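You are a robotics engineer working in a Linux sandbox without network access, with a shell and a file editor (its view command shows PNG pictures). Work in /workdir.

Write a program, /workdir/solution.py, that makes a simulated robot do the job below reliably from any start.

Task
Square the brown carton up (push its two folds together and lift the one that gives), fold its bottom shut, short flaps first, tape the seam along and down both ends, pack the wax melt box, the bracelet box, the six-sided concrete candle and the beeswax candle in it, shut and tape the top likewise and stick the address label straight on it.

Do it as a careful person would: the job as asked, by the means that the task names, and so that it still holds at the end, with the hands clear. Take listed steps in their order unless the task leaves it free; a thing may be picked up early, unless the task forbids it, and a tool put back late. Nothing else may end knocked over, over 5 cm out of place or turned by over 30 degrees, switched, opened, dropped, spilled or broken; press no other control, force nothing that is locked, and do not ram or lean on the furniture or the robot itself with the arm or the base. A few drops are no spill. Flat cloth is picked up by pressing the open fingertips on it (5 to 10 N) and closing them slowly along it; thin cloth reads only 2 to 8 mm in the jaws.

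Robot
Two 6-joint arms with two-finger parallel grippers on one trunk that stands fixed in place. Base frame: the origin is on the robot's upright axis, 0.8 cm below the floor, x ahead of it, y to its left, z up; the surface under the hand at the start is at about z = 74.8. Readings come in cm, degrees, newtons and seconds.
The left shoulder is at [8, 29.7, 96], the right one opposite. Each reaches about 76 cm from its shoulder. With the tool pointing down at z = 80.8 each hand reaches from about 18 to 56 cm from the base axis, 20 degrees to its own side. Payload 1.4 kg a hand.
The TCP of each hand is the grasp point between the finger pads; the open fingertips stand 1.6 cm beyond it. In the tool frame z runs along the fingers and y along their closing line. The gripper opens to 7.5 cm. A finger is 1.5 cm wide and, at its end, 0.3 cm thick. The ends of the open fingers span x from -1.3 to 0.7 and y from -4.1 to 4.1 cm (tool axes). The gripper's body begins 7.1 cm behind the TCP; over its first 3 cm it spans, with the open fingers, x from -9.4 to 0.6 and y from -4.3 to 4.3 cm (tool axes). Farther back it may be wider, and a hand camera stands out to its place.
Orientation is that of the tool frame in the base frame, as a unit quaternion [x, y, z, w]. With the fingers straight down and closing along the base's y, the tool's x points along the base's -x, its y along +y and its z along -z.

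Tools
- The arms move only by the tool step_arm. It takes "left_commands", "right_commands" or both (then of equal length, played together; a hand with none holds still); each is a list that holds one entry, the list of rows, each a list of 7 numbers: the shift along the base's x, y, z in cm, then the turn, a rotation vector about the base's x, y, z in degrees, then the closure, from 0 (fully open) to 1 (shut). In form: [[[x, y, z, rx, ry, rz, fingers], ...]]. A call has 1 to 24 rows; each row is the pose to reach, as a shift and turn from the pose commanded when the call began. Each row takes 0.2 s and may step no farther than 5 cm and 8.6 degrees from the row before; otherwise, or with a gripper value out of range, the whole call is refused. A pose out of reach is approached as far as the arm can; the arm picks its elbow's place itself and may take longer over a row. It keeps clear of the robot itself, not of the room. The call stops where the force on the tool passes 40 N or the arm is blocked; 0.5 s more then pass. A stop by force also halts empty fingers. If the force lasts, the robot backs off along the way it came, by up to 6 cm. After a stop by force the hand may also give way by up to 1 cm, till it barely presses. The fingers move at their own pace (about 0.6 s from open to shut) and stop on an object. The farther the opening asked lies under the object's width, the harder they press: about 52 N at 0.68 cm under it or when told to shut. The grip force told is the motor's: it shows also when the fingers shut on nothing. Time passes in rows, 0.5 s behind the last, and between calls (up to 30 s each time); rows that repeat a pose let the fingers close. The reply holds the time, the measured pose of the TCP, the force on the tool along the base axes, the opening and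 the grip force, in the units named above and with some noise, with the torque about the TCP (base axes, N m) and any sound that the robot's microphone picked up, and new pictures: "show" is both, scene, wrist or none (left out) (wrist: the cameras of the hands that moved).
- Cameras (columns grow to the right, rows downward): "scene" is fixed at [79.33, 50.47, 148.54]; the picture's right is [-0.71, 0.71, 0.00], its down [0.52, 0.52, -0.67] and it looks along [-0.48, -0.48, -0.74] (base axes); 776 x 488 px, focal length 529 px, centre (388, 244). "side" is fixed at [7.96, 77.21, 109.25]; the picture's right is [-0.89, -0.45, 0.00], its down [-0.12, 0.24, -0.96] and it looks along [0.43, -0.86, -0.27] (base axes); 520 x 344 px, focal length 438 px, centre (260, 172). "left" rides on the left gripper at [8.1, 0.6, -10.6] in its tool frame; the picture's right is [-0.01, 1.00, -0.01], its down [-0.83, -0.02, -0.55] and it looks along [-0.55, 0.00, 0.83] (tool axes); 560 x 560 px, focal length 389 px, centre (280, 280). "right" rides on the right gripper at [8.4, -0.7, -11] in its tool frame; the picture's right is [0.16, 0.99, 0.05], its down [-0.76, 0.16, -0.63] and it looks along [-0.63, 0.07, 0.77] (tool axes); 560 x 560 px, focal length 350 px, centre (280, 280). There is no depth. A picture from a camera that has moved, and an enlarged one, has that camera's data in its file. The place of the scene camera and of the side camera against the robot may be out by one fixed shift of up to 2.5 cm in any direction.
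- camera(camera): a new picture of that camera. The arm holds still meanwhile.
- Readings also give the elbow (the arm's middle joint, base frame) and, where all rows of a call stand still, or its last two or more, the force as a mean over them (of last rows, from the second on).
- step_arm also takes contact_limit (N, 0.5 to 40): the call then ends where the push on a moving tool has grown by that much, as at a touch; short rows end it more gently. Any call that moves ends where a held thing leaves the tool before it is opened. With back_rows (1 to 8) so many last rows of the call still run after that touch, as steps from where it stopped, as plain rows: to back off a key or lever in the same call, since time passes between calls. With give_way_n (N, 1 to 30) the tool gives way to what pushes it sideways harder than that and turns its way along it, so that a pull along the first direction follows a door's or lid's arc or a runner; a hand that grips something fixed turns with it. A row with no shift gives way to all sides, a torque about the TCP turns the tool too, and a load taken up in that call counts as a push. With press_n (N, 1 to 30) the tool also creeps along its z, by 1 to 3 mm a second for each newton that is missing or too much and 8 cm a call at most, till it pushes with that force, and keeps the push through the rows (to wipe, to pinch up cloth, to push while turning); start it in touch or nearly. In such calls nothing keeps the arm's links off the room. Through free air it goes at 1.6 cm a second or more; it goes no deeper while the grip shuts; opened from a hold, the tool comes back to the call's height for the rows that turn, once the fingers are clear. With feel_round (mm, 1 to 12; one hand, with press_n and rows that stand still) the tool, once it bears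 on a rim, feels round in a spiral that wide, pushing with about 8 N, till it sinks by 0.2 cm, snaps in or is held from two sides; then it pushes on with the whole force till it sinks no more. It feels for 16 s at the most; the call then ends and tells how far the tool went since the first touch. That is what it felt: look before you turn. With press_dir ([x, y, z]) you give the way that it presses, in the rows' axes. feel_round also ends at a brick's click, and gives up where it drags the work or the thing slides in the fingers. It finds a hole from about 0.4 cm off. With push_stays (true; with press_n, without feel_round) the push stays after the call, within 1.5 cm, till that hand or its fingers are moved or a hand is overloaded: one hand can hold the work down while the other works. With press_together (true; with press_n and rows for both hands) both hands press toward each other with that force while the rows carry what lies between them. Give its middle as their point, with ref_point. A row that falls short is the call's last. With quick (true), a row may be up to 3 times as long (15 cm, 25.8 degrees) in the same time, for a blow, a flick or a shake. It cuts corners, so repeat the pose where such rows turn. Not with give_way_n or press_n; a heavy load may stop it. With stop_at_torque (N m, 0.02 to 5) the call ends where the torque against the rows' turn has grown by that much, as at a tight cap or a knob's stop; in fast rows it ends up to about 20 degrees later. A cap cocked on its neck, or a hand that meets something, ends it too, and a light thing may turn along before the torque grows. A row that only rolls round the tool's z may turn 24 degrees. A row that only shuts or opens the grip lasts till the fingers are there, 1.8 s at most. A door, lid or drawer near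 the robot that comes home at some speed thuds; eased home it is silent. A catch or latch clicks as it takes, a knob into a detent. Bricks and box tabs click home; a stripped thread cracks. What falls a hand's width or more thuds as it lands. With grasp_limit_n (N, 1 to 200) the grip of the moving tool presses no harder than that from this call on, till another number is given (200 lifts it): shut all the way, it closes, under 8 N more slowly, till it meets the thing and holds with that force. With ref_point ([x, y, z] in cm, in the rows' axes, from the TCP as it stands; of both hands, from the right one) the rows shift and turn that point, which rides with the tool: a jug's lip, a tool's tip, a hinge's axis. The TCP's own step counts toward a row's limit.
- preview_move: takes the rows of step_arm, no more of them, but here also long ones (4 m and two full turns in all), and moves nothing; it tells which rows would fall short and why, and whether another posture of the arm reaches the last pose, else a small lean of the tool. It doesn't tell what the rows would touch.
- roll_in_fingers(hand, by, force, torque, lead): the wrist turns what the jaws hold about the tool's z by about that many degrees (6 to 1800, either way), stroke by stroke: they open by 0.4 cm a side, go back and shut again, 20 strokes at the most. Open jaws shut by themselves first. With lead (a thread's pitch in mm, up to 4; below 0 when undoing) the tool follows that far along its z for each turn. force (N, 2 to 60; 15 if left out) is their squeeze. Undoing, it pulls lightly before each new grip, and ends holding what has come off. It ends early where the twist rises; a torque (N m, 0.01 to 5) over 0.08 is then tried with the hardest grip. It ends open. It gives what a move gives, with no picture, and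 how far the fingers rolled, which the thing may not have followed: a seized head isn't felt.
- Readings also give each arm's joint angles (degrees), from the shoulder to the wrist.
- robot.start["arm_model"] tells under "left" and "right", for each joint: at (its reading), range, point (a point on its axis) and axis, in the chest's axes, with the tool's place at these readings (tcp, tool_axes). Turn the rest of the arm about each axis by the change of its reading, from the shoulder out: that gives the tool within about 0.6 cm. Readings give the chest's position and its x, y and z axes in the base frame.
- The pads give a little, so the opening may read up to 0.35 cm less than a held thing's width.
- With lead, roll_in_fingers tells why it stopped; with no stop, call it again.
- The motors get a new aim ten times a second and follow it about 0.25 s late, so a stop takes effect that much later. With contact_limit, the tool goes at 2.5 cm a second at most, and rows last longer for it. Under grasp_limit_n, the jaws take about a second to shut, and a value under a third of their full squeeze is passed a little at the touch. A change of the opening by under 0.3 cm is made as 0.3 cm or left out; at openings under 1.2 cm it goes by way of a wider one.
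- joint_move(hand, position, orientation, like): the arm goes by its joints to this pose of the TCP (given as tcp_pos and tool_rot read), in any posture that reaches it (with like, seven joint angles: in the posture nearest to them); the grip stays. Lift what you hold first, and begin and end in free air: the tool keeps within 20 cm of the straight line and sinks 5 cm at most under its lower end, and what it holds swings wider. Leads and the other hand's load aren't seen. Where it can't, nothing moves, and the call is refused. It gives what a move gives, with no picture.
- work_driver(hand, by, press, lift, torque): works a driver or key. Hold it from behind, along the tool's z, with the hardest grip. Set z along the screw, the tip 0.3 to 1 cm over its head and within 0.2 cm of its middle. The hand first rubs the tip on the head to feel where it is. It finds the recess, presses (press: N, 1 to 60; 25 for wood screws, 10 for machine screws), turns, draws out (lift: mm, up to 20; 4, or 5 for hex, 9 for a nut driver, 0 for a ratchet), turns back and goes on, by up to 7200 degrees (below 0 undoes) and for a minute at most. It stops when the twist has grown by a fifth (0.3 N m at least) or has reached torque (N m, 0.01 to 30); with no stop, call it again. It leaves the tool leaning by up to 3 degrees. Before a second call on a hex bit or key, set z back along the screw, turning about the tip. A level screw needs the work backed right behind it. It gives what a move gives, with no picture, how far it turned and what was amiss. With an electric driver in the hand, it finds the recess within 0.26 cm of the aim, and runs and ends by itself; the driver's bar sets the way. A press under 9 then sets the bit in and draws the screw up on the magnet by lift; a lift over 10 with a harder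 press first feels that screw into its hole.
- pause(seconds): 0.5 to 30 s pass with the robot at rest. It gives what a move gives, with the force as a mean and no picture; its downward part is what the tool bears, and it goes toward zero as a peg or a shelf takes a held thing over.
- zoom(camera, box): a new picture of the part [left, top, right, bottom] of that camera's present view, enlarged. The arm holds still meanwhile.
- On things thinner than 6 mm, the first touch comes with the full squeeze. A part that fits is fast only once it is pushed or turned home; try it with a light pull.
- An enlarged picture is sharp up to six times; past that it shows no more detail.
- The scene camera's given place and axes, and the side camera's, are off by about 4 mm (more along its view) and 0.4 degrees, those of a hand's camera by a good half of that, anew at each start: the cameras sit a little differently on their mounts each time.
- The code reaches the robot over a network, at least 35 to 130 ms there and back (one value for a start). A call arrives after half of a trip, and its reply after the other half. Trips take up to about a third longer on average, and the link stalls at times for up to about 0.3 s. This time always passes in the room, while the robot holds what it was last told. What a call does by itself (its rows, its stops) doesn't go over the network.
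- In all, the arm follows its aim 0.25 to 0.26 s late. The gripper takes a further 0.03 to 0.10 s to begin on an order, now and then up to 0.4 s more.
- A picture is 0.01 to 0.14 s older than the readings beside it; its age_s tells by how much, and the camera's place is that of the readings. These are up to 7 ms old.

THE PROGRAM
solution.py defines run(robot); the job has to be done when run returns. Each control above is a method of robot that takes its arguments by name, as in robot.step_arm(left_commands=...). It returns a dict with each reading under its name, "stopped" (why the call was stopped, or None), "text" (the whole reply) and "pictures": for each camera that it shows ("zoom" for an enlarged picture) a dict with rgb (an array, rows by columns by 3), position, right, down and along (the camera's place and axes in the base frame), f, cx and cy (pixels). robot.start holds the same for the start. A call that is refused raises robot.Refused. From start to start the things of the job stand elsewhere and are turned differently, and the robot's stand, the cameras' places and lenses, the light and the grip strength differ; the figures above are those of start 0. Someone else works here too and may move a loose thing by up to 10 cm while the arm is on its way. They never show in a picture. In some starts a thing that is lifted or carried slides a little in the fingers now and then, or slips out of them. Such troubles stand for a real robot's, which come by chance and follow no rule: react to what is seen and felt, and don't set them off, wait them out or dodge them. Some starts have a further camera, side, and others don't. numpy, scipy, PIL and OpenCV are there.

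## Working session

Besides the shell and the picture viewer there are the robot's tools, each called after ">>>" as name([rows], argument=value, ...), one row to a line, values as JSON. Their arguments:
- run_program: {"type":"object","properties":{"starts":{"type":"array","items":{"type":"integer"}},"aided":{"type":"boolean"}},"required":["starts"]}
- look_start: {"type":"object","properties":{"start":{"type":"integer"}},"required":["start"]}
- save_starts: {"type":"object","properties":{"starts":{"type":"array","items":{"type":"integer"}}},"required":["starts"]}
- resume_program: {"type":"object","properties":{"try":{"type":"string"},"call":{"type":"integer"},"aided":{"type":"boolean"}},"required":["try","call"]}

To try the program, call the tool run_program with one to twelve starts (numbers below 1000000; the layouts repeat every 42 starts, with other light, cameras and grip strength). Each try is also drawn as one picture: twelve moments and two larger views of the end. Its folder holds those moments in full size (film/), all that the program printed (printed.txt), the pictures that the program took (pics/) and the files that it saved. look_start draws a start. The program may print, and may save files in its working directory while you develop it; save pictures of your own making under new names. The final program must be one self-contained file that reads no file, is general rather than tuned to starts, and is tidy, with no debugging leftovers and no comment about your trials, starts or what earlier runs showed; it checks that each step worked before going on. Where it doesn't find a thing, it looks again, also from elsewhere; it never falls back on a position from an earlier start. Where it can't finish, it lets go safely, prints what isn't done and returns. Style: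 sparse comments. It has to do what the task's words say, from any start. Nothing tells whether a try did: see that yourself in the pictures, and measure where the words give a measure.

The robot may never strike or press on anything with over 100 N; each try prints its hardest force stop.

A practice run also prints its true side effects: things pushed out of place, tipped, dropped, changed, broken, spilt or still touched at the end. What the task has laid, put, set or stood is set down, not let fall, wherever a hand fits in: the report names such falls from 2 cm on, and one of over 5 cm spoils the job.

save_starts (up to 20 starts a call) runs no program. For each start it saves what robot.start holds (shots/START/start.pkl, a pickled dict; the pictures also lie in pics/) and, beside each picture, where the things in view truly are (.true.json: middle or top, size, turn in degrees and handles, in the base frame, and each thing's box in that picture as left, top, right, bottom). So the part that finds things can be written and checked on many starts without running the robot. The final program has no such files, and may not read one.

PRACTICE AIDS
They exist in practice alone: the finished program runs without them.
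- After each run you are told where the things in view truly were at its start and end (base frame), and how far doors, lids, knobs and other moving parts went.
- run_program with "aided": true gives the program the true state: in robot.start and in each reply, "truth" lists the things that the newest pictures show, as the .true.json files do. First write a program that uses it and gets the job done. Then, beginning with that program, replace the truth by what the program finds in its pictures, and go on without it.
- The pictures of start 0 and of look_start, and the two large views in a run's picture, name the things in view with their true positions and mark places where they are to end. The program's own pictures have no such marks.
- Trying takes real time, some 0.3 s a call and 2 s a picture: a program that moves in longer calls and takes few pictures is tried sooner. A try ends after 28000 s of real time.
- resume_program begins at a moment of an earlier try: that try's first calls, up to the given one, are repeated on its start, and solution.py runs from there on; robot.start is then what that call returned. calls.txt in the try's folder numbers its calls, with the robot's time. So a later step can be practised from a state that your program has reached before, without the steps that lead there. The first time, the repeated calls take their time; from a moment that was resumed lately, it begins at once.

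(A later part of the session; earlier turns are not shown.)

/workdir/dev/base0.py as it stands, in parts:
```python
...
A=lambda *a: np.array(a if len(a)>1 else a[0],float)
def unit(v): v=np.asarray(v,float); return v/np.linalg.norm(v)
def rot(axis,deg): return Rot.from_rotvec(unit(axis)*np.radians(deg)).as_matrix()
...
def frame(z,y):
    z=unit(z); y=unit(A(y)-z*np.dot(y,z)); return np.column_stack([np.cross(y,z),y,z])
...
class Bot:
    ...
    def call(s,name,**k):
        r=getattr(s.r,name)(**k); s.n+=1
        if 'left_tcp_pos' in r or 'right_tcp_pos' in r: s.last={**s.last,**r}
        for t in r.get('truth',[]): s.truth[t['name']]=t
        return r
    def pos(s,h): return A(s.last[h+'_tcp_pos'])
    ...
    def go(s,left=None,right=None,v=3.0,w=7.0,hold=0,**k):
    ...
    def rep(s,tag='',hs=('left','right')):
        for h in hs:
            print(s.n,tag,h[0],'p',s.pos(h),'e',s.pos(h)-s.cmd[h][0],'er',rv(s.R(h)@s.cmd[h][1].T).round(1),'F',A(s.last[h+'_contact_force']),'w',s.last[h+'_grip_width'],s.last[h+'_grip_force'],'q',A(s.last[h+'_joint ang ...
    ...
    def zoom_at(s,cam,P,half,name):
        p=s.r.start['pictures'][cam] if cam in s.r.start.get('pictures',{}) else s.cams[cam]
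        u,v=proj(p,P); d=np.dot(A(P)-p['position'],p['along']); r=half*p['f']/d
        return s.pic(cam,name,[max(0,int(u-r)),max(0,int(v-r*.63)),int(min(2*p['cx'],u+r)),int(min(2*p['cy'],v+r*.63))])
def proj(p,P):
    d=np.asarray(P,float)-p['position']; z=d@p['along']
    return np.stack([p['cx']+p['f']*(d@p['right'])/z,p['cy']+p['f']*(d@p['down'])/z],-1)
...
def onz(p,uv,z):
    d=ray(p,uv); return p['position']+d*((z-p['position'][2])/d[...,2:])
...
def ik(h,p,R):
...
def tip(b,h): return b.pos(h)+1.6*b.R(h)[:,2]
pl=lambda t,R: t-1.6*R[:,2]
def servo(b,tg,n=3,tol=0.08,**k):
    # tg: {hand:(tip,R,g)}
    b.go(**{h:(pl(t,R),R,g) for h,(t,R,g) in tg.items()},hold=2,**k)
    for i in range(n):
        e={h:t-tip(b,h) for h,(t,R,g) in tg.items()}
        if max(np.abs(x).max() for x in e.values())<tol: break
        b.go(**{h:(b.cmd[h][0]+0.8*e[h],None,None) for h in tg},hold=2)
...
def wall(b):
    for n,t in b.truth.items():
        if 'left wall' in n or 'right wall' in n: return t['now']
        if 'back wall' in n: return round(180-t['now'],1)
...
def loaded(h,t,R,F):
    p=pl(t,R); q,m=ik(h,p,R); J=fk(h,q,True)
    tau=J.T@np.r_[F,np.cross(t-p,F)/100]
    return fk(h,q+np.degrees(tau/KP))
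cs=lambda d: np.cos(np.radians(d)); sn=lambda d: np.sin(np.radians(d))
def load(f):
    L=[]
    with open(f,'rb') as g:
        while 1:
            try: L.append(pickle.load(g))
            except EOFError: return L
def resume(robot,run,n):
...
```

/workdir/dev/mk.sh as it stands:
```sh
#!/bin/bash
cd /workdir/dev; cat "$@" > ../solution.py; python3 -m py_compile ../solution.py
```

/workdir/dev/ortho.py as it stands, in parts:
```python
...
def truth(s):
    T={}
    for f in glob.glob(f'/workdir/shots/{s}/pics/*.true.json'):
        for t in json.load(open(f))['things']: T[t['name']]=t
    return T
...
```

View /workdir/view/a.png

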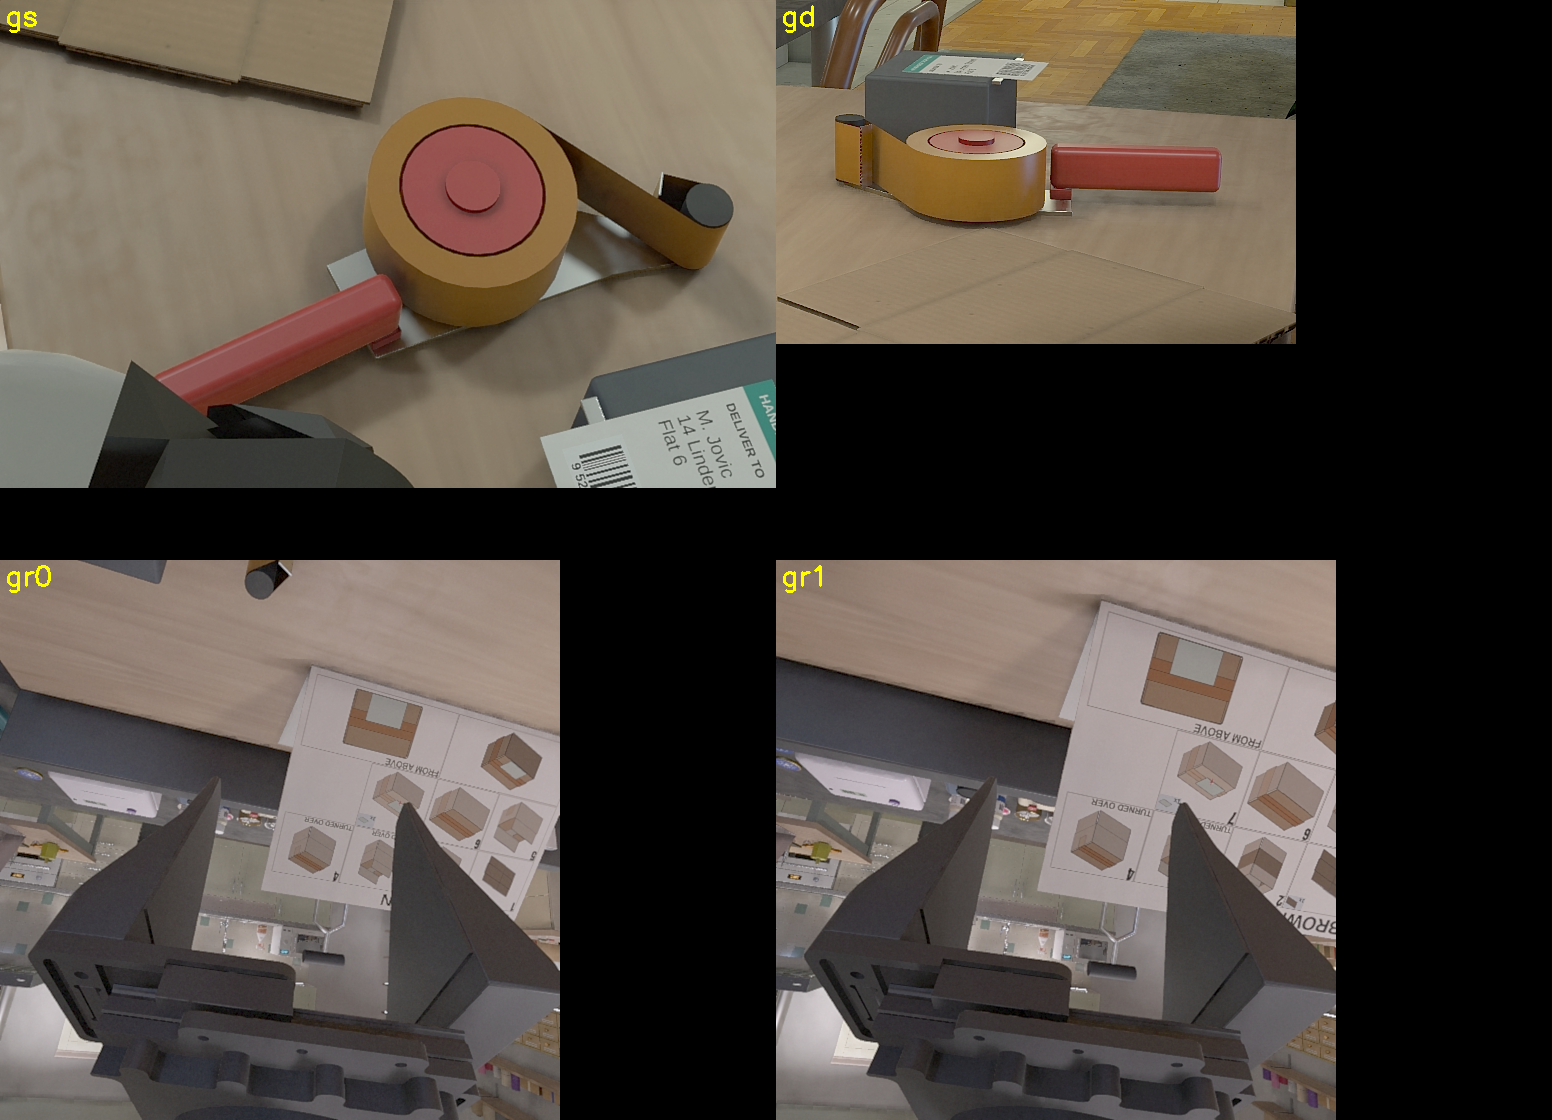

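```bash
cd /workdir && cat > dev/m1.py <<'E'
exec(open('/workdir/dev/base0.py').read())
P=pickle.load(open('/workdir/runs/014_start12/pics.pkl','rb'))
p=P['s']; print(p['position'],p['along'],P['d']['position'],P['d']['along'])
g=A(45.5,-20.4,0); ex=A(cs(5),sn(5),0); ey=np.cross(Z,ex)
def L(uv,z): 
    q=onz(p,A(uv),z)-g; return np.round([q@ex,q@ey],2)
print('hub',L((473,185),79.8),'roller',L((708,204),79.5), 'roller r',L((733,206),79.5),L((683,204),79.5),'blade',L((662,173),79.5))
print('roll',[L(u,79.3) for u in((366,190),(578,190),(472,97),(472,287))])
print('handle',[L(u,78.3) for u in((383,274),(402,300),(157,375),(195,400))])
print('plate',[L(u,74.2) for u in((327,265),(378,357),(675,266),(580,212))])
k=40
xs=-17+np.arange(34*k)/k; ys=8-np.arange(16*k)/k
ims=[]
for z in (79.4,):
    G=g+xs[None,:,None]*ex+ys[:,None,None]*ey+z*Z
    uv=proj(p,G).astype(np.float32); im=cv2.remap(p['rgb'],uv[...,0],uv[...,1],1)[...,::-1].copy()
    im=cv2.convertScaleAbs(im,alpha=1.5)
    for x in range(-16,17,2):
        for y in range(-6,7,2): cv2.circle(im,(int((x+17)*k),int((8-y)*k)),2,(0,255,0) if x and y else (255,0,0),-1)
    ims.append(im)
d=P['d']['rgb'][...,::-1]
ims.append(cv2.resize(d[90:240,30:480],(1360,453),interpolation=cv2.INTER_CUBIC))
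cv2.imwrite('/workdir/view/a.png',np.vstack(ims))
E
python3 dev/m1.py
```

```text
[ 25.57 -53.79 157.73] [ 0.22  0.59 -0.77] [ 36.59  96.96 109.76] [ 0.18 -0.94 -0.29]
hub [ 4.66 -0.06] roller [15.08 -5.99] roller r [16.16 -6.63] [13.92 -5.44] blade [13.95 -3.52]
roll [array([-0.29,  2.25]), array([ 9.58, -2.41]), array([7.4 , 4.67]), array([ 2.  , -4.66])]
handle [array([-1.39, -1.8 ]), array([-1.19, -3.42]), array([-13.74,  -1.7 ]), array([-12.57,  -3.6 ])]
plate [array([-2.74,  1.46]), array([-2.66, -4.14]), array([13.95, -6.5 ]), array([11.07, -1.68])]
```

View /workdir/view/a.png

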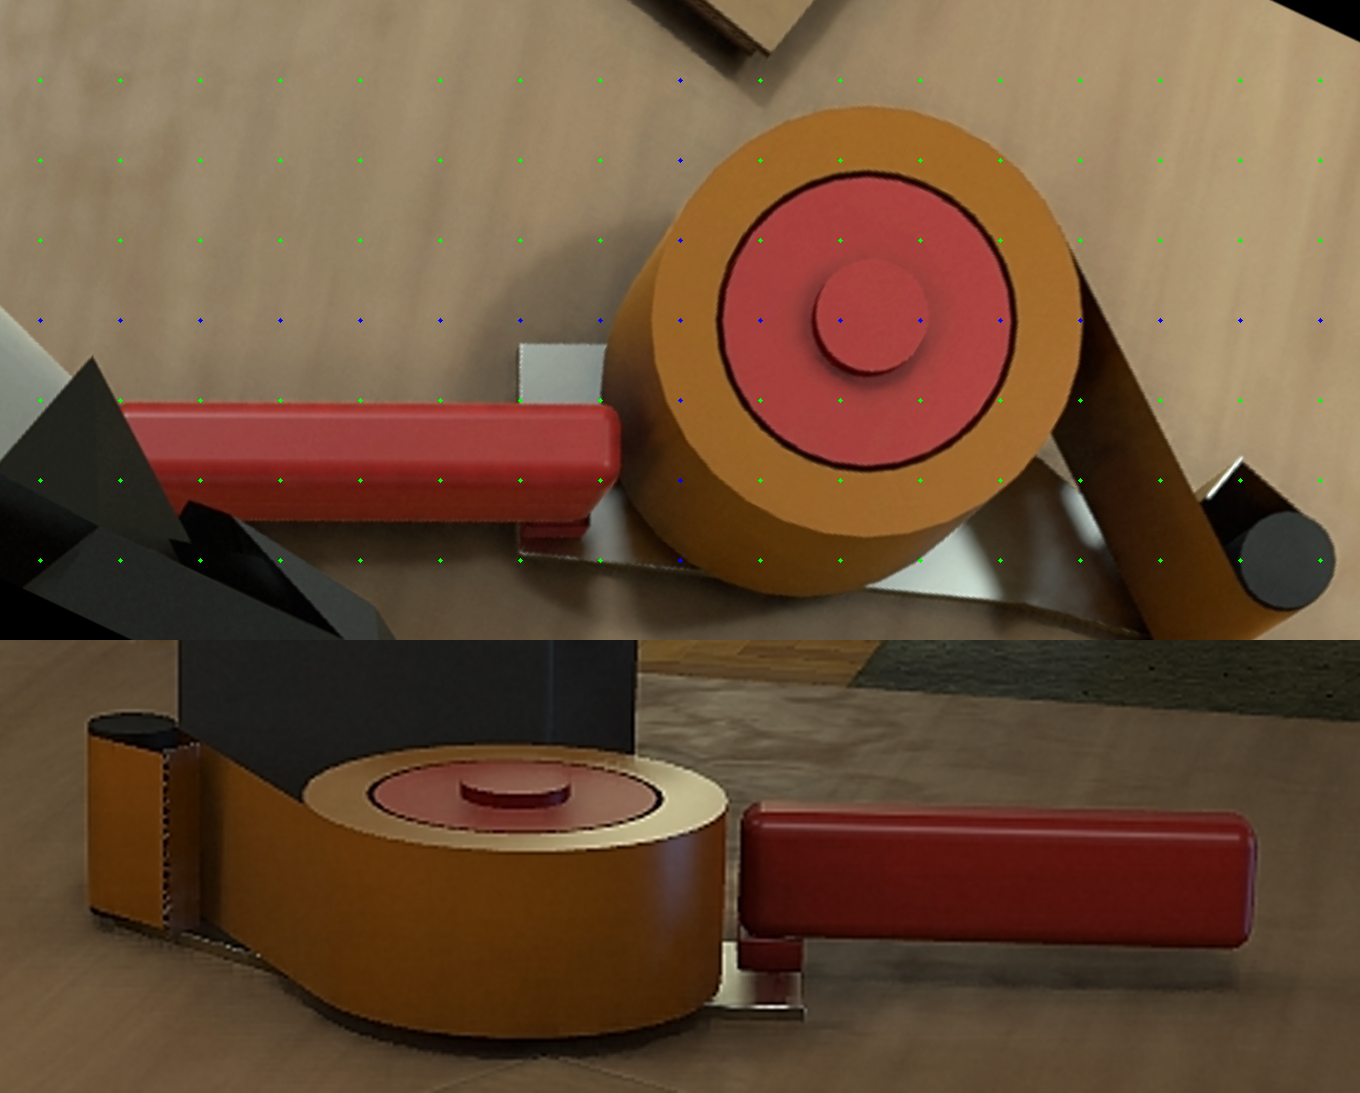

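```bash
cd /workdir
cat > dev/e3.py <<'E'
def run(robot):
    b=resume(robot,'011',21)
    T=b.truth; C=T['brown carton']; c=A(C['centre']); zt=C['foot_top_z'][0]
    u=A(np.cos(np.radians(C['yaw'])),np.sin(np.radians(C['yaw'])),0); a=np.cross(Z,u)
    c[2]=74.6; hl=0
    Rt=lambda t: frame(-Z*np.cos(np.radians(t))+u*np.sin(np.radians(t)),-u)
    RL=Rt(58);RR=Rt(-35)
    def st(F): print(b.n,F,wall(b),b.truth['brown carton']['centre'],b.truth['brown carton']['tilt'],(tip(b,'right')-c).round(1),b.last['right_contact_force'])
    P=lambda th: c+u*10.5+13*(u*cs(th)+Z*sn(th))+.6*(u*sn(th)-Z*cs(th))+.35*Z
    b.go(right=(pl(P(80),RR),RR,1),left=(pl(c-u*10.9,RL),RL,1),v=.5,hold=2); st('on wall')
    for th in (100,110,120,126,132):
        w=wall(b)
        b.go(right=[(pl(P(t),RR),RR,1) for t in np.linspace(w-4,th,8)],v=1.5,hold=2); st(th)
        t=th
        for i in range(8):
            w=wall(b); t-=9
            b.go(right=(pl(P(t),RR),RR,1),v=.7,hold=2); st(f'    back {t}')
            if w-wall(b)<1: break
E
dev/mk.sh base0.py e3.py
```

```text
(no output)
```

>>> resume_program(try="011_start14", call=21, aided=true)

```text
start 14: the program ran to its end; ended at 108 s after 41 calls; force stops 0; side effects: parcel carton is still touched; picture: runs/015_start14/film.png
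truly, at the start (base frame, cm): brown carton middle [35.3, 4.8, 74.8], turned -86.0 degrees; wax melt box middle [58.3, 13.4, 75.8], turned -3.0 degrees; brown carton inside top [30.6, 4.4, 82.4], turned -86.0 degrees; bracelet box middle [45.9, 27.5, 76.0], turned 102.0 degrees; six-sided concrete candle middle [31.4, 29.8, 76.7], turned 82.0 degrees; beeswax candle middle [39.4, 43.0, 78.3], turned 68.0 degrees; address label middle [41.3, -48.3, 82.1], turned -92.0 degrees; brown carton back bottom flap middle [27.3, -10.8, 75.7], turned to 0.0 degrees (shut 90.0, open 0.0); brown carton back wall middle [36.4, -10.2, 75.7], turned to 178.0 degrees (shut 90.0, open 0.0); brown carton front bottom flap middle [26.2, 4.1, 74.8], turned to 0.0 degrees (shut 90.0, open 0.0); brown carton left bottom flap middle [26.4, 7.2, 75.4], turned to 0.0 degrees (shut 90.0, open 0.0); brown carton left wall middle [35.1, 7.8, 75.4], turned to 2.0 degrees (shut 90.0, open 0.0); brown carton back top flap middle [45.5, -9.5, 75.7], turned to 0.0 degrees (shut 90.0, open 0.0); brown carton right top flap middle [45.3, -12.6, 75.0], turned to -0.0 degrees (shut 90.0, open 0.0); brown carton left top flap middle [43.9, 8.4, 75.4], turned to 0.0 degrees (shut 90.0, open 0.0); brown carton front top flap middle [44.5, 5.4, 74.8], turned to 0.0 degrees (shut 90.0, open 0.0)
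truly, at the end (base frame, cm): brown carton middle [35.2, 6.4, 75.3], turned -87.0 degrees; wax melt box middle [58.3, 13.4, 75.8], turned -3.0 degrees; bracelet box middle [45.9, 27.5, 76.0], turned 102.0 degrees; six-sided concrete candle middle [31.4, 29.8, 76.7], turned 82.0 degrees; beeswax candle middle [39.4, 43.0, 78.3], turned 68.0 degrees; address label middle [41.3, -48.3, 82.1], turned -92.0 degrees; brown carton right wall middle [35.9, -8.1, 81.3], turned to 62.5 degrees (shut 90.0, open 0.0); brown carton left wall middle [34.9, 13.2, 82.7], turned to 62.5 degrees (shut 90.0, open 0.0); brown carton right top flap middle [44.6, -7.6, 81.3], turned to -0.0 degrees (shut 90.0, open 0.0); brown carton left bottom flap middle [26.2, 12.8, 82.7], turned to 0.0 degrees (shut 90.0, open 0.0); brown carton left top flap middle [43.6, 13.5, 82.6], turned to 1.4 degrees (shut 90.0, open 0.0); brown carton right bottom flap middle [27.1, -8.4, 81.3], turned to -0.0 degrees (shut 90.0, open 0.0); brown carton back wall middle [35.6, -1.2, 88.6], turned to 117.5 degrees (shut 90.0, open 0.0); brown carton front bottom flap middle [26.1, 6.0, 75.4], turned to 1.3 degrees (shut 90.0, open 0.0); brown carton front top flap middle [44.3, 6.8, 75.3], turned to -0.0 degrees (shut 90.0, open 0.0); brown carton back top flap middle [44.7, -0.8, 88.6], turned to 0.0 degrees (shut 90.0, open 0.0)
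truly, parts that move: brown carton back bottom flap turns from 90 (shut) to 0 (open) degrees: 0 at the start, 0 to 0 on the way, 0 at the end; brown carton back wall turns from 90 (shut) to 0 (open) degrees: 178 at the start, 60.9 to 178 on the way, 117.5 at the end; brown carton front bottom flap turns from 90 (shut) to 0 (open) degrees: 0 at the start, 0 to 1.4 on the way, 1.3 at the end; brown carton left bottom flap turns from 90 (shut) to 0 (open) degrees: 0 at the start, 0 to 0 on the way, 0 at the end; brown carton left wall turns from 90 (shut) to 0 (open) degrees: 2 at the start, 2 to 119.2 on the way, 62.5 at the end; brown carton back top flap turns from 90 (shut) to 0 (open) degrees: 0 at the start, 0 to 0 on the way, 0 at the end; brown carton right top flap turns from 90 (shut) to 0 (open) degrees: -0 at the start, -0 to -0 on the way, -0 at the end; brown carton left top flap turns from 90 (shut) to 0 (open) degrees: 0 at the start, 0 to 3.4 on the way, 1.4 at the end
10.7]
30     back 37 30.4 [35.4, 5.9, 74.8] 0 [  0.6 -22.3   7.6] [-1.1, -7.0, 7.4]
31     back 28 26.7 [35.2, 6.6, 75.4] 4 [  1.  -22.6   6. ] [-0.2, -1.4, 2.5]
32 110 76.9 [34.9, 7.6, 80.1] 23 [ 0.1 -7.  12.7] [-6.0, -4.9, -0.6]
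33     back 101 61.4 [34.9, 7.5, 79.7] 21 [ 0.6 -8.6 12.9] [6.5, 2.7, -1.2]
34     back 92 60.4 [35.0, 7.1, 78.4] 15 [  0.7 -10.8  13. ] [7.0, 2.1, -1.9]
35     back 83 60.4 [35.0, 6.9, 77.6] 10 [  0.9 -12.8  12.9] [5.4, 2.1, -1.6]
36 120 108.4 [34.8, 6.8, 78.2] 13 [-0.4 -5.3 11.8] [-4.4, -6.5, 2.1]
37     back 111 101.6 [35.3, 6.6, 76.6] 7 [ 0.6 -6.7 12.3] [7.0, 1.8, -0.3]
38     back 102 93.6 [35.4, 6.6, 76.1] 6 [ 0.7 -8.6 12.8] [6.2, 2.2, -0.4]
39     back 93 82.9 [35.4, 6.6, 76.2] 6 [  0.8 -10.6  13.1] [5.9, 2.5, -1.8]
40     back 84 74.2 [35.4, 6.6, 76.1] 6 [  1.  -12.6  12.9] [7.4, 2.3, -1.2]
41     back 75 67.9 [35.2, 6.6, 75.7] 4 [  1.  -14.6  12.5] [3.6, 0.4, -2.6]
42     back 66 63.2 [35.1, 6.5, 75.4] 3 [  1.1 -16.5  11.9] [2.1, 0.6, 1.5]
43     back 57 55.9 [35.1, 6.5, 75.4] 3 [  1.1 -18.1  10.9] [1.4, 0.3, 1.8]
44     back 48 50.2 [35.1, 6.5, 75.4] 3 [  0.9 -19.7   9.7] [-1.5, 0.1, 2.1]
45 126 114.7 [34.8, 6.7, 77.2] 9 [-0.5 -5.  10.5] [-5.4, -11.5, 1.6]
46     back 117 108.1 [35.3, 6.7, 77.7] 12 [ 0.3 -5.5 11.8] [5.7, 1.9, 0.0]
47     back 108 103.5 [35.3, 6.5, 75.4] 3 [ 0.7 -7.1 12.6] [4.4, 1.9, -0.7]
48     back 99 94.2 [35.2, 6.5, 75.4] 3 [ 0.8 -9.2 13. ] [6.4, 2.9, -0.8]
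49     back 90 84.9 [35.2, 6.5, 75.4] 3 [  0.9 -11.3  13. ] [6.8, 1.6, -2.0]
50     back 81 76.7 [35.2, 6.5, 75.4] 3 [  1.  -13.3  12.8] [2.2, 1.2, -1.6]
51     back 72 68.7 [35.2, 6.4, 75.3] 3 [  1.1 -15.2  12.3] [5.5, 1.9, -1.5]
52     back 63 61.4 [35.2, 6.4, 75.3] 3 [  1.2 -17.   11.7] [-0.2, 1.4, 1.3]
53     back 54 56.6 [35.2, 6.4, 75.3] 3 [  1.2 -18.7  10.6] [-0.1, 0.4, 3.3]
54 132 119.2 [34.8, 6.7, 76.4] 5 [-0.8 -4.7  9.5] [-5.4, -13.5, 1.9]
55     back 123 114.7 [35.0, 6.7, 77.1] 7 [-0.2 -4.8 10.9] [4.7, 0.7, 0.2]
56     back 114 109.1 [35.3, 6.5, 75.4] 3 [ 0.5 -6.  12.1] [6.0, 2.3, -0.8]
57     back 105 100.8 [35.3, 6.5, 75.4] 3 [ 0.7 -7.8 12.7] [7.0, 2.3, -1.1]
58     back 96 91.9 [35.3, 6.5, 75.4] 3 [ 0.8 -9.7 13.1] [5.9, 2.8, -1.6]
59     back 87 83.0 [35.2, 6.4, 75.4] 3 [  0.9 -11.8  13. ] [6.9, 2.4, -0.3]
60     back 78 74.7 [35.2, 6.4, 75.3] 3 [  1.  -13.8  12.6] [6.8, 1.6, -0.5]
61     back 69 66.5 [35.2, 6.4, 75.3] 3 [  1.1 -15.7  12.1] [2.4, 1.6, 1.7]
62     back 60 62.5 [35.2, 6.4, 75.3] 3 [  1.1 -17.5  11.3] [-0.8, 1.3, 1.6]
```

```bash
cd /workdir && head -12 runs/015*/printed.txt; cat runs/013*/printed.txt | head -30; cat runs/012*/printed.txt; cat runs/012*/solution.py | tail -25
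```

```text
22 on wall 85.0 [35.4, 4.8, 74.8] 0 [  0.6 -12.1  14.8] [3.7, -0.3, 12.8]
23 100 101.8 [35.4, 4.8, 74.8] 0 [-0.  -7.7 14.7] [-5.2, -2.2, 7.0]
24     back 91 96.4 [35.4, 4.8, 74.8] 0 [ 0.6 -9.3 14.8] [3.8, 2.3, 8.9]
25     back 82 88.4 [35.4, 4.8, 74.8] 0 [  0.6 -11.2  14.9] [3.5, 0.6, 12.7]
26     back 73 80.3 [35.4, 4.8, 74.8] 0 [  0.6 -13.2  14.6] [1.5, -2.3, 13.2]
27     back 64 72.1 [35.4, 4.9, 74.8] 0 [  0.7 -15.2  14. ] [0.2, -5.5, 18.8]
28     back 55 56.2 [35.5, 5.7, 74.8] 0 [  0.5 -18.   12.2] [2.4, -12.2, 20.3]
29     back 46 38.6 [35.5, 5.9, 74.8] 0 [  0.5 -21.    9.3] [-0.1, -10.7, 10.7]
30     back 37 30.4 [35.4, 5.9, 74.8] 0 [  0.6 -22.3   7.6] [-1.1, -7.0, 7.4]
31     back 28 26.7 [35.2, 6.6, 75.4] 4 [  1.  -22.6   6. ] [-0.2, -1.4, 2.5]
32 110 76.9 [34.9, 7.6, 80.1] 23 [ 0.1 -7.  12.7] [-6.0, -4.9, -0.6]
33     back 101 61.4 [34.9, 7.5, 79.7] 21 [ 0.6 -8.6 12.9] [6.5, 2.7, -1.2]
rel 32.6 [36.0, 1.4, 74.8] 0 [  1.1 -14.1  19. ] [-0.2, 0.9, -3.6]
rel 32.6 [36.0, 1.4, 74.8] 0 [  1.6 -22.   19.3] [2.8, 0.7, 1.2]
p 32.6 [36.0, 1.4, 74.8] 0 [  1.6 -21.9  19.3] [3.2, -0.1, 1.9]
90 21.3 [36.1, 1.9, 74.8] 0 [  0.2 -10.9  13.4] [-3.7, -1.7, 0.3]
  rel 21.3 [36.1, 1.9, 74.8] 0 [  1.2 -18.9  11.5] [0.8, 1.2, 2.0]
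   p 21.3 [36.1, 1.9, 74.8] 0 [  1.2 -18.9  11.5] [1.0, 0.4, 2.2]
100 18.5 [36.1, 1.9, 74.8] 0 [ 0.2 -8.6 13.3] [-6.4, -2.9, -0.2]
  rel 18.5 [36.1, 1.9, 74.8] 0 [  1.2 -18.8  11.5] [0.7, 0.7, 2.9]
   p 18.5 [36.1, 1.9, 74.8] 0 [  1.2 -18.8  11.5] [0.8, 0.6, 2.3]
110 17.7 [36.0, 1.9, 74.8] 0 [ 0.1 -6.5 12.8] [-5.6, -2.5, 1.4]
  rel 17.7 [36.0, 1.9, 74.8] 0 [  1.2 -18.8  11.4] [-1.6, 0.1, 2.9]
   p 17.7 [36.0, 1.9, 74.8] 0 [  1.2 -18.8  11.4] [-2.2, -0.6, 1.3]
120 17.0 [35.9, 1.8, 74.8] 0 [-0.1 -4.5 11.9] [-5.9, -3.9, 0.7]
  rel 17.0 [35.9, 1.8, 74.8] 0 [  1.2 -18.7  11.4] [-1.0, 0.0, 1.7]
   p 17.0 [35.9, 1.8, 74.8] 0 [  1.2 -18.7  11.4] [-0.4, 0.4, 2.4]
130 16.4 [35.9, 1.8, 74.8] 0 [-0.2 -2.6 10.6] [-6.2, -4.2, 0.6]
  rel 16.4 [35.9, 1.8, 74.8] 0 [  1.2 -18.9  11.5] [0.5, 0.2, 2.9]
   p 16.4 [35.9, 1.8, 74.8] 0 [  1.2 -18.9  11.5] [0.6, 0.2, 1.7]
(120, 3) 122.7 [35.1, 4.2, 74.8] 0 [-0.1 -3.  13.1] [-7.6, -6.1, 0.4]
(65, 0) 66.9 [35.3, 4.3, 74.8] 0 [  0.8 -16.8  13.8] [6.2, 1.0, 4.4]
(55, 0) 58.2 [35.3, 4.4, 74.8] 0 [  0.8 -19.2  12.6] [-0.7, -0.1, 2.9]
(105, 3) 110.1 [35.6, -3.3, 75.3] 3 [  0.9 -14.3  14.6] [2.5, 0.5, 0.6]
(115, 4) 115.5 [35.5, -3.2, 74.8] 0 [-0.1 -4.2 13.8] [-5.9, -1.6, 4.1]
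(130, 4) 129.4 [35.5, -3.1, 74.8] 0 [-0.5 -1.7 11.3] [-2.4, -2.8, 1.9]
(145, 4) 135.0 [35.2, -0.5, 74.8] 0 [-0.9  1.5  9.8] [0.9, -6.3, 21.3]
STOPPED stopped in row 4 (right hand): the force on the tool passed its limit at 45 N (the readings are from after the stop); the commanded pose is now the measured one
(160, 4) 134.4 [35.0, 2.7, 74.8] 0 [-1.1  4.1  9.5] [0.8, 1.1, 2.0]
STOPPED stopped in row 6 (right hand): the force on the tool passed its limit at 51 N (the readings are from after the stop); the commanded pose is now the measured one
(170, 4) 135.0 [34.7, 5.2, 74.8] 0 [-1.9  5.9  8.5] [2.4, -0.5, 3.5]
STOPPED stopped in row 6 (right hand): the force on the tool passed its limit at 54 N (the readings are from after the stop); the commanded pose is now the measured one
(175, 4) 135.0 [34.5, 7.2, 74.8] 0 [-2.   5.9  6.3] [2.8, 1.7, 5.0]
64 s1 t=160.3 C[34.5, 7.2, 74.8] y-91.0 t0 bbfk=0 btfk=-0 bwk=45 fbf=0 ftf=0 lw=135 rbf=0 rtf=0 rw=135
(105, 0) 90.8 [34.6, 8.3, 74.8] 0 [ 0.2 -7.  14.8] [3.3, 1.1, -1.4]
(95, 0) 90.8 [34.6, 8.3, 74.8] 0 [ 0.4 -9.7 15.2] [6.9, 1.4, -0.1]
(85, 0) 90.8 [34.6, 8.3, 74.8] 0 [  0.4 -12.3  15.2] [7.1, 1.4, -0.2]
(75, 0) 90.8 [34.6, 8.3, 74.8] 0 [  0.6 -14.9  14.9] [0.3, 0.6, 0.3]
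(65, 0) 90.8 [34.6, 8.3, 74.8] 0 [  0.8 -17.4  14.1] [-0.6, 1.5, 1.8]
73 s2 t=171.3 C[34.6, 8.3, 74.8] y-90.0 t0 bbfk=0 btfk=-0 bwk=89 lbf=-0 ltf=1 lw=91 rtf=0 rw=91
0 90.8 [34.6, 8.3, 74.8] 0 [  0.8 -17.4  14.1] [0.0, 0.9, 2.2]
    b=resume(robot,'011',41)
    T=b.truth; C=T['brown carton']; c=A(C['centre']); zt=C['foot_top_z'][0]
    u=A(np.cos(np.radians(C['yaw'])),np.sin(np.radians(C['yaw'])),0); a=np.cross(Z,u)
    c[2]=zt; hl=0
    Rt=lambda t: frame(-Z*np.cos(np.radians(t))+u*np.sin(np.radians(t)),-u)
    RL=Rt(58);RR=Rt(-25)
    def st(F): print(F,wall(b),b.truth['brown carton']['centre'],b.truth['brown carton']['tilt'],(tip(b,'right')-c).round(1),b.last['right_contact_force'])
    def arc(th,F,sh=0,pr=True,left=True):
        d=u*cs(th)+Z*sn(th); g=unit(21*u+15*d) if left else unit(d+(u*sn(th)-Z*cs(th))*.4)
        k=dict(left=(*loaded('left',c-u*(10.6-sh)+hl*Z,RL,u*F),1)) if left else {}
        b.go(**k,right=(*loaded('right',c+u*(10.5+sh)+15*d+.2*Z,RR,-g*F),1),v=1.5,hold=2 if pr else 0)
        if pr: st((th,F))
    for th in (70,90,105,120): arc(th,3,pr=th==120)
    b.call('pause',seconds=30);b.call('pause',seconds=30)
    for th in (105,90,75,65,55): arc(th,0,pr=th<70)
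    for th in (70,90): arc(th,3,pr=False)
    arc(105,3,sh=8)
    c=c+u*8
    b.go(left=(b.cmd['left'][0]-u*12+Z*8,None,None))
    b.go(left=(b.cmd['left'][0]+Z*15,None,None))
    for th in (115,130,145,160,170,175): arc(th,4,left=False)
    snap(b,'s1',c+u*7+5*Z)
    for th in (160,140,120,105,95,85,75,65): arc(th,0,left=False,pr=th<110)
    snap(b,'s2',c+u*7+5*Z)
    b.call('pause',seconds=30); st(0)
```

```bash
cd /workdir && cat >> dev/base0.py <<'E'
def ang(b,n):
    t=b.truth.get('brown carton '+n); return t and t['now']
E
cat > dev/e5.py <<'E'
def run(robot):
    b=resume(robot,'012',73)
    b.go(right=(b.cmd['right'][0]+Z*6,None,None),hold=1,show='both')
    T=b.truth; C=T['brown carton']; c=A(C['centre'])
    u=A(np.cos(np.radians(C['yaw'])),np.sin(np.radians(C['yaw'])),0); a=np.cross(Z,u)
    top=T['brown carton back wall']['centre']; print(top,T['brown carton back bottom flap'])
    RL=frame(-Z*cs(40)+sn(40)*unit(u+.5*a),a)
    t=A(top)-u*5+a*2+Z*.17
    print(ik('left',pl(t,RL),RL))
    b.go(left=(pl(t+Z*5-u*10,RL),RL,1))
    servo(b,{'left':(t+Z*1,RL,1)})
    b.go(left=(*loaded('left',t,RL,-Z*4),1),v=.3,hold=2)
    def st(F): print(b.n,F,'wall',wall(b),'flap',ang(b,'back bottom flap'),b.truth['brown carton']['centre'],b.truth['brown carton']['tilt'],(tip(b,'right')-c).round(1),b.last['right_contact_force'])
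    st('hold')
    H=A(b.truth['brown carton back bottom flap']['pivot'])+u*4
    RR=frame(-Z*cs(20)+a*sn(20),a)
    P=lambda th: H+4*(-a*cs(th)-Z*sn(th))+.5*(Z*cs(th)-a*sn(th))
    print(ik('right',pl(P(0),RR),RR),ik('right',pl(P(90),RR),RR))
    b.go(right=(pl(P(0)+Z*5,RR),RR,1)); b.go(right=(pl(P(-10),RR),RR,1),v=1)
    w=0
    for th in (30,60,90,110):
        b.go(right=[(pl(P(t),RR),RR,1) for t in np.linspace(w-10,th,8)],v=1,hold=2); st(th)
        t=th
        for i in range(8):
            w=ang(b,'back bottom flap'); t-=15
            b.go(right=(pl(P(t),RR),RR,1),v=.5,hold=2); st(f'    back {t}')
            if w-ang(b,'back bottom flap')<1 and i>0: break
        w=t+10
    b.call('pause',seconds=20); st('p')
E
dev/mk.sh base0.py e5.py
```

```text
(no output)
```

>>> resume_program(try="012_start14", call=73, aided=true)

```text
start 14: the program ran to its end; ended at 235 s after 24 calls; force stops 3, the hardest at 54 N; side effects: parcel carton back bottom is still touched; parcel carton right bottom is still touched; picture: runs/016_start14/film.png
truly, at the start (base frame, cm): brown carton middle [35.3, 4.8, 74.8], turned -86.0 degrees; wax melt box middle [58.3, 13.4, 75.8], turned -3.0 degrees; brown carton inside top [30.6, 4.4, 82.4], turned -86.0 degrees; bracelet box middle [45.9, 27.5, 76.0], turned 102.0 degrees; six-sided concrete candle middle [31.4, 29.8, 76.7], turned 82.0 degrees; beeswax candle middle [39.4, 43.0, 78.3], turned 68.0 degrees; address label middle [41.3, -48.3, 82.1], turned -92.0 degrees; brown carton back bottom flap middle [27.3, -10.8, 75.7], turned to 0.0 degrees (shut 90.0, open 0.0); brown carton back wall middle [36.4, -10.2, 75.7], turned to 178.0 degrees (shut 90.0, open 0.0); brown carton front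 bottom flap middle [26.2, 4.1, 74.8], turned to 0.0 degrees (shut 90.0, open 0.0); brown carton left bottom flap middle [26.4, 7.2, 75.4], turned to 0.0 degrees (shut 90.0, open 0.0); brown carton left wall middle [35.1, 7.8, 75.4], turned to 2.0 degrees (shut 90.0, open 0.0); brown carton back top flap middle [45.5, -9.5, 75.7], turned to 0.0 degrees (shut 90.0, open 0.0); brown carton right top flap middle [45.3, -12.6, 75.0], turned to -0.0 degrees (shut 90.0, open 0.0); brown carton left top flap middle [43.9, 8.4, 75.4], turned to 0.0 degrees (shut 90.0, open 0.0); brown carton front top flap middle [44.5, 5.4, 74.8], turned to 0.0 degrees (shut 90.0, open 0.0)
truly, at the end (base frame, cm): brown carton middle [40.8, 5.8, 74.9], turned -67.0 degrees; wax melt box middle [58.3, 13.4, 75.8], turned -3.0 degrees; bracelet box middle [45.9, 27.5, 76.0], turned 102.0 degrees; six-sided concrete candle middle [31.4, 29.8, 76.7], turned 82.0 degrees; beeswax candle middle [39.4, 43.0, 78.3], turned 68.0 degrees; address label middle [41.3, -48.3, 82.1], turned -92.0 degrees; brown carton back wall middle [37.1, 13.7, 87.4], turned to 54.5 degrees (shut 90.0, open 0.0); brown carton right bottom flap middle [35.1, -3.4, 81.0], turned to 1.5 degrees (shut 90.0, open 0.0); brown carton back bottom flap middle [28.8, 10.1, 87.2], turned to 1.4 degrees (shut 90.0, open 0.0); brown carton back top flap middle [45.5, 17.3, 87.6], turned to -0.5 degrees (shut 90.0, open 0.0); brown carton left wall middle [34.7, 19.5, 81.0], turned to 125.5 degrees (shut 90.0, open 0.0); brown carton left bottom flap middle [26.7, 16.0, 80.9], turned to -0.2 degrees (shut 90.0, open 0.0); brown carton front bottom flap middle [32.4, 2.1, 74.8], turned to 1.1 degrees (shut 90.0, open 0.0); brown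 carton right wall middle [43.2, 0.0, 81.3], turned to 125.5 degrees (shut 90.0, open 0.0); brown carton left top flap middle [42.8, 22.9, 81.2], turned to 1.1 degrees (shut 90.0, open 0.0); brown carton right top flap middle [51.2, 3.4, 81.4], turned to 0.0 degrees (shut 90.0, open 0.0)
truly, parts that move: brown carton back bottom flap turns from 90 (shut) to 0 (open) degrees: 0 at the start, 0 to 12.7 on the way, 1.4 at the end; brown carton back wall turns from 90 (shut) to 0 (open) degrees: 178 at the start, 45 to 178 on the way, 54.5 at the end; brown carton front bottom flap turns from 90 (shut) to 0 (open) degrees: 0 at the start, 0 to 2.7 on the way, 1.1 at the end; brown carton left bottom flap turns from 90 (shut) to 0 (open) degrees: 0 at the start, -0.2 to 0 on the way, -0.2 at the end; brown carton left wall turns from 90 (shut) to 0 (open) degrees: 2 at the start, 2 to 135 on the way, 125.5 at the end; brown carton back top flap turns from 90 (shut) to 0 (open) degrees: 0 at the start, -0.6 to 0 on the way, -0.5 at the end; brown carton right top flap turns from 90 (shut) to 0 (open) degrees: -0 at the start, -0 to -0 on the way, 0 at the end; brown carton left top flap turns from 90 (shut) to 0 (open) degrees: 0 at the start, 0 to 1.4 on the way, 1.1 at the end
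[34.6, 8.5, 90.1] {'name': 'brown carton back bottom flap', 'centre': [25.5, 8.5, 90.1], 'handles': [[22.5, 5.1, 90.1]], 'moves': 'turns', 'axis': [0.0, -1.0, 0.0], 'pivot': [29.3, 8.5, 90.1], 'now': 0.0, 'shut_open': [90.0, 0.0]}
(array([ 20.61,  -5.  , 129.96,  23.43,  64.09, -56.33]), np.float64(42.03844091424955))
80 hold wall 89.5 flap 0.0 [34.6, 8.3, 74.8] 0 [  1.7 -29.   19.7] [-0.7, -0.6, -2.7]
(array([ 66.09,  11.15, 108.14,  52.33, 108.22, 154.75]), np.float64(-39.7461462914639)) (array([ 60.7 ,  17.33, 111.25,  41.33, 107.35, 149.16]), np.float64(-34.15768776312703))
81 !! right hand out of reach, approached as far as the arm can row 11 (row 11: joint 6 at its end (1 is at the shoulder); short by 0.5 cm and 2.0 degrees)
83 30 wall 92.1 flap 12.7 [34.9, 8.3, 74.8] 0 [-6.8 -9.6 14.5] [-5.3, -2.6, 13.7]
84     back 15 wall 91.4 flap 3.8 [34.9, 8.3, 74.8] 0 [-7.  -9.7 15. ] [0.0, -0.6, -1.0]
85     back 0 wall 91.4 flap 1.6 [35.0, 8.3, 74.8] 0 [ -6.9 -10.   15.8] [2.1, 0.9, -2.5]
86     back -15 wall 91.4 flap 1.6 [35.0, 8.3, 74.8] 0 [-6.6 -9.9 16.8] [1.1, 1.6, -3.4]
87 60 wall 106.7 flap 8.8 [36.9, 7.3, 74.8] 0 [-4.7 -8.  13.8] [-4.0, 2.7, 8.7]
88     back 45 wall 104.4 flap 7.5 [36.9, 7.3, 74.9] 2 [-5.3 -8.4 14. ] [2.9, 2.9, 3.4]
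89     back 30 wall 101.8 flap 1.4 [37.0, 7.3, 74.9] 1 [-6.3 -9.6 14.2] [1.8, -0.4, -2.2]
90     back 15 wall 99.7 flap 1.4 [36.9, 7.3, 74.8] 0 [ -6.9 -10.1  14.8] [0.4, -0.5, -3.4]
91 90 wall 122.6 flap 1.4 [39.9, 5.6, 75.0] 2 [-3.3 -9.5 12. ] [-5.3, -1.6, 2.6]
92     back 75 wall 122.1 flap 1.4 [39.8, 5.6, 75.0] 3 [-3.9 -9.6 12.1] [4.3, 3.0, 0.7]
93     back 60 wall 120.4 flap 1.4 [39.5, 5.3, 74.9] 2 [-5.  -9.8 12.4] [5.1, 4.2, 0.4]
94 110 wall 125.2 flap 1.4 [41.2, 6.1, 74.8] 0 [-1.9 -9.9 11.8] [-5.6, -2.2, -0.2]
95     back 95 wall 126.1 flap 1.4 [41.1, 6.0, 74.9] 1 [-2.8 -9.7 11.6] [4.4, 3.6, 0.0]
96     back 80 wall 125.5 flap 1.4 [40.8, 5.8, 74.9] 1 [-3.8 -9.8 11.7] [4.6, 4.2, -1.0]
97 p wall 125.5 flap 1.4 [40.8, 5.8, 74.9] 1 [-3.8 -9.8 11.7] [4.6, 2.9, -1.5]
```

```bash
cd /workdir && cat >> dev/base0.py <<'E'
def gunR(d,p):
    gx=-A(d)*cs(p)-Z*sn(p); gy=-A(d)*sn(p)+Z*cs(p); return np.column_stack([gx,gy,np.cross(gx,gy)])
ROLLER=A(14.15,-5.05,0)
def grasp_tf(beta,xg,h=0):
    Rg=frame(A(sn(beta),0,-cs(beta)),Y); pg=A(xg,-1.7,h)
    return Rg,pg
def gun_pose(P,G,tf):
    Rg,pg=tf; return A(P)+G@(pg-ROLLER),G@Rg
E
cat > dev/t1.py <<'E'
exec(open('/workdir/dev/base0.py').read())
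for beta in (20,35,50):
  tf=grasp_tf(beta,-5.5,-.8)
  for hd in (20,35,50):
    d=-A(cs(hd),sn(hd),0)
    for p in (30,45,60,80):
        print(beta,hd,p,[int(ik('right',*gun_pose(A(52.6,8,76.5)+d*s,gunR(d,p),tf))[1]) for s in (-5,0,5,10,15,20)],ik('right',*gun_pose(A(52.6,8,76.5)+d*10,gunR(d,p),tf))[0].round())
E
python3 dev/t1.py
```

```text
20 20 30 [18, 19, 18, 17, 7, -6] [ 27.  36. 144. -67.  26.  97.]
20 20 45 [17, 17, 16, 15, 13, 12] [ 26.  28. 132. -35.  24. 100.]
20 20 60 [16, 15, 14, 13, 12, 10] [ 25.  31. 114.  -5.  23. 101.]
20 20 80 [-77, -27, 14, 13, 12, 10] [ 24.  45.  82.  32.  21. 102.]
20 35 30 [5, 5, 4, 5, 6, 8] [ 15.  42. 108.  42.  10.  16.]
20 35 45 [0, 8, 9, 9, 10, 11] [17. 43. 95. 55. 14. 30.]
20 35 60 [-75, -31, 6, 12, 13, 14] [19. 51. 74. 72. 18. 41.]
20 35 80 [-165, -118, -73, -27, -9, -2] [ 21.  81.  14. 111.  22.  52.]
20 50 30 [-85, -47, -41, -29, -23, -19] [ 10.  71.  60. 115.  25. -40.]
20 50 45 [-114, -74, -46, -35, -27, -22] [ 13.  74.  43. 121.  26. -17.]
20 50 60 [-157, -116, -76, -48, -37, -28] [ 16.  85.  14. 134.  29.   3.]
20 50 80 [-227, -184, -141, -99, -58, -53] [ 20.  84.  14. 133.  32.  24.]
35 20 30 [20, 19, 19, 18, 7, -3] [ 30.  26. 153. -65.  43.  97.]
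35 20 45 [18, 18, 17, 16, 14, 10] [ 28.  17. 138. -27.  41.  99.]
35 20 60 [18, 17, 16, 15, 14, 12] [ 27.  22. 116.   4.  39.  99.]
35 20 80 [-82, -33, 16, 15, 14, 13] [26. 41. 78. 44. 36. 99.]
35 35 30 [18, 17, 16, 14, 13, 11] [ 15.  27. 134. -13.  20.  59.]
35 35 45 [22, 21, 21, 20, 19, 19] [ 17.  27. 116.  19.  25.  60.]
35 35 60 [-35, 20, 25, 25, 24, 24] [20. 36. 91. 46. 30. 63.]
35 35 80 [-146, -99, -53, -5, 7, 13] [22. 65. 32. 90. 35. 68.]
35 50 30 [11, 11, 13, 9, 4, 0] [  7.  51.  88.  76.  20. -11.]
35 50 45 [-44, -3, 3, 4, 3, 0] [11. 50. 75. 80. 27. 11.]
35 50 60 [-108, -69, -31, -12, -6, -5] [16. 62. 46. 97. 33. 27.]
35 50 80 [-201, -159, -117, -76, -37, -25] [ 21.  77.  14. 118.  40.  42.]
50 20 30 [19, 18, 17, 12, 1, -9] [ 36.  16. 160. -61.  64.  99.]
50 20 45 [17, 16, 15, 14, 12, 9] [ 33.   7. 141. -20.  60. 101.]
50 20 60 [17, 16, 15, 13, 12, 10] [ 31.  15. 117.  12.  56. 101.]
50 20 80 [-88, -40, 15, 14, 13, 11] [ 28.  38.  73.  52.  52. 100.]
50 35 30 [34, 33, 31, 24, 14, 6] [ 16.  17. 148. -32.  35.  74.]
50 35 45 [36, 37, 36, 35, 33, 25] [ 19.  15. 127.   6.  40.  73.]
50 35 60 [0, 36, 39, 39, 38, 38] [ 22.  25. 100.  36.  45.  74.]
50 35 80 [-136, -90, -44, 4, 14, 20] [25. 55. 43. 81. 49. 76.]
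50 50 30 [21, 19, 18, 17, 17, 20] [  6.  32. 114.  30.  23.  25.]
50 50 45 [23, 28, 28, 27, 27, 25] [11. 33. 97. 48. 33. 35.]
50 50 60 [-67, -27, 9, 15, 16, 15] [17. 43. 70. 70. 42. 44.]
50 50 80 [-181, -138, -96, -55, -26, -8] [ 23.  72.  14. 108.  51.  54.]
```

```bash
cd /workdir && cat >> dev/base0.py <<'E'
def chk(h,p,R,tag=''):
    q,m=ik(h,p,R)
    if m<2: print('IK!',tag,h,q.round(),round(m))
    return p,R
def both(b,name,P,half=18):
    for cam in ('scene','side'): b.zoom_at(cam,P,half,name+cam[1])
def roller(b,tf):
    Rg,pg=tf; G=b.R('right')@Rg.T; return b.pos('right')+G@(ROLLER-pg),G
def extra(r):
    for k,v in r.items():
        if k not in('pictures','truth','text','stopped','time_s') and not k.startswith(('left','right','chest')): print('  ++',k,v)
E
cat > dev/e6.py <<'E'
def run(robot):
    b=Bot(robot)
    Gt=b.truth['red tape gun']; g=A(Gt['centre']); G0=rot(Z,Gt['yaw'])
    C=b.truth['brown carton']; c=A(C['centre']); zt=C['foot_top_z'][0]
    u=A(cs(C['yaw']),sn(C['yaw']),0); a=np.cross(Z,u)
    tf=grasp_tf(40,-6,-.7)
    P0=g+G0@ROLLER
    p,R=chk('right',*gun_pose(P0,G0,tf))
    RL=frame(-Z*cs(30)+sn(30)*A(.95,-.3,0),Y); tl=c-u*4-a*9; tl[2]=zt+1
    b.go(right=(p+Z*8,R,.3),left=(*chk('left',pl(tl+Z*6,RL),RL),1))
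    servo(b,{'right':(p+1.6*R[:,2],R,.3)},v=1.5)
    b.go(right=(None,None,1),hold=5); b.rep('shut',['right'])
    r=b.call('pause',seconds=1); b.rep('shut',['right'])
    b.go(right=(b.cmd['right'][0]+Z*10,None,None),v=1.5,hold=4); b.rep('up',['right'])
    print(roller(b,tf)[0],P0+10*Z); both(b,'a',g+10*Z); print(b.truth.get('red tape gun'))
    d=-A(cs(35),sn(35),0); S=A(55,8,zt+1.2+1.2)
    def go(P,pitch,**k):
        r=b.go(right=(*chk('right',*gun_pose(P,gunR(d,pitch),tf)),1),hold=3,**k); extra(r)
        Pm,G=roller(b,tf)
        print(b.n,'cmd',P.round(1),pitch,'at',Pm.round(1),'p',np.degrees(np.arcsin(-G[2,0])).round(1),'F',b.last['right_contact_force'],'T',b.last['right_torque'],b.last['right_grip_width'])
    go(S+Z*12,10); go(S+Z*6,45)
    b.go(left=(*loaded('left',tl,RL,-Z*8),1),v=1,hold=2)
    both(b,'b',S+8*Z)
    for z in (3,2,1,0,-1,-2): go(S+Z*z,45,v=.5)
    both(b,'c',S+3*Z,10)
    print('CALL',b.n)
    for s in (2,4,6,8,10,12): go(S-2*Z+d*s,45,v=.5)
    both(b,'d',S+3*Z+d*6,12)
    print('CALL',b.n,list(b.truth))
E
dev/mk.sh base0.py e6.py
```

```text
(no output)
```

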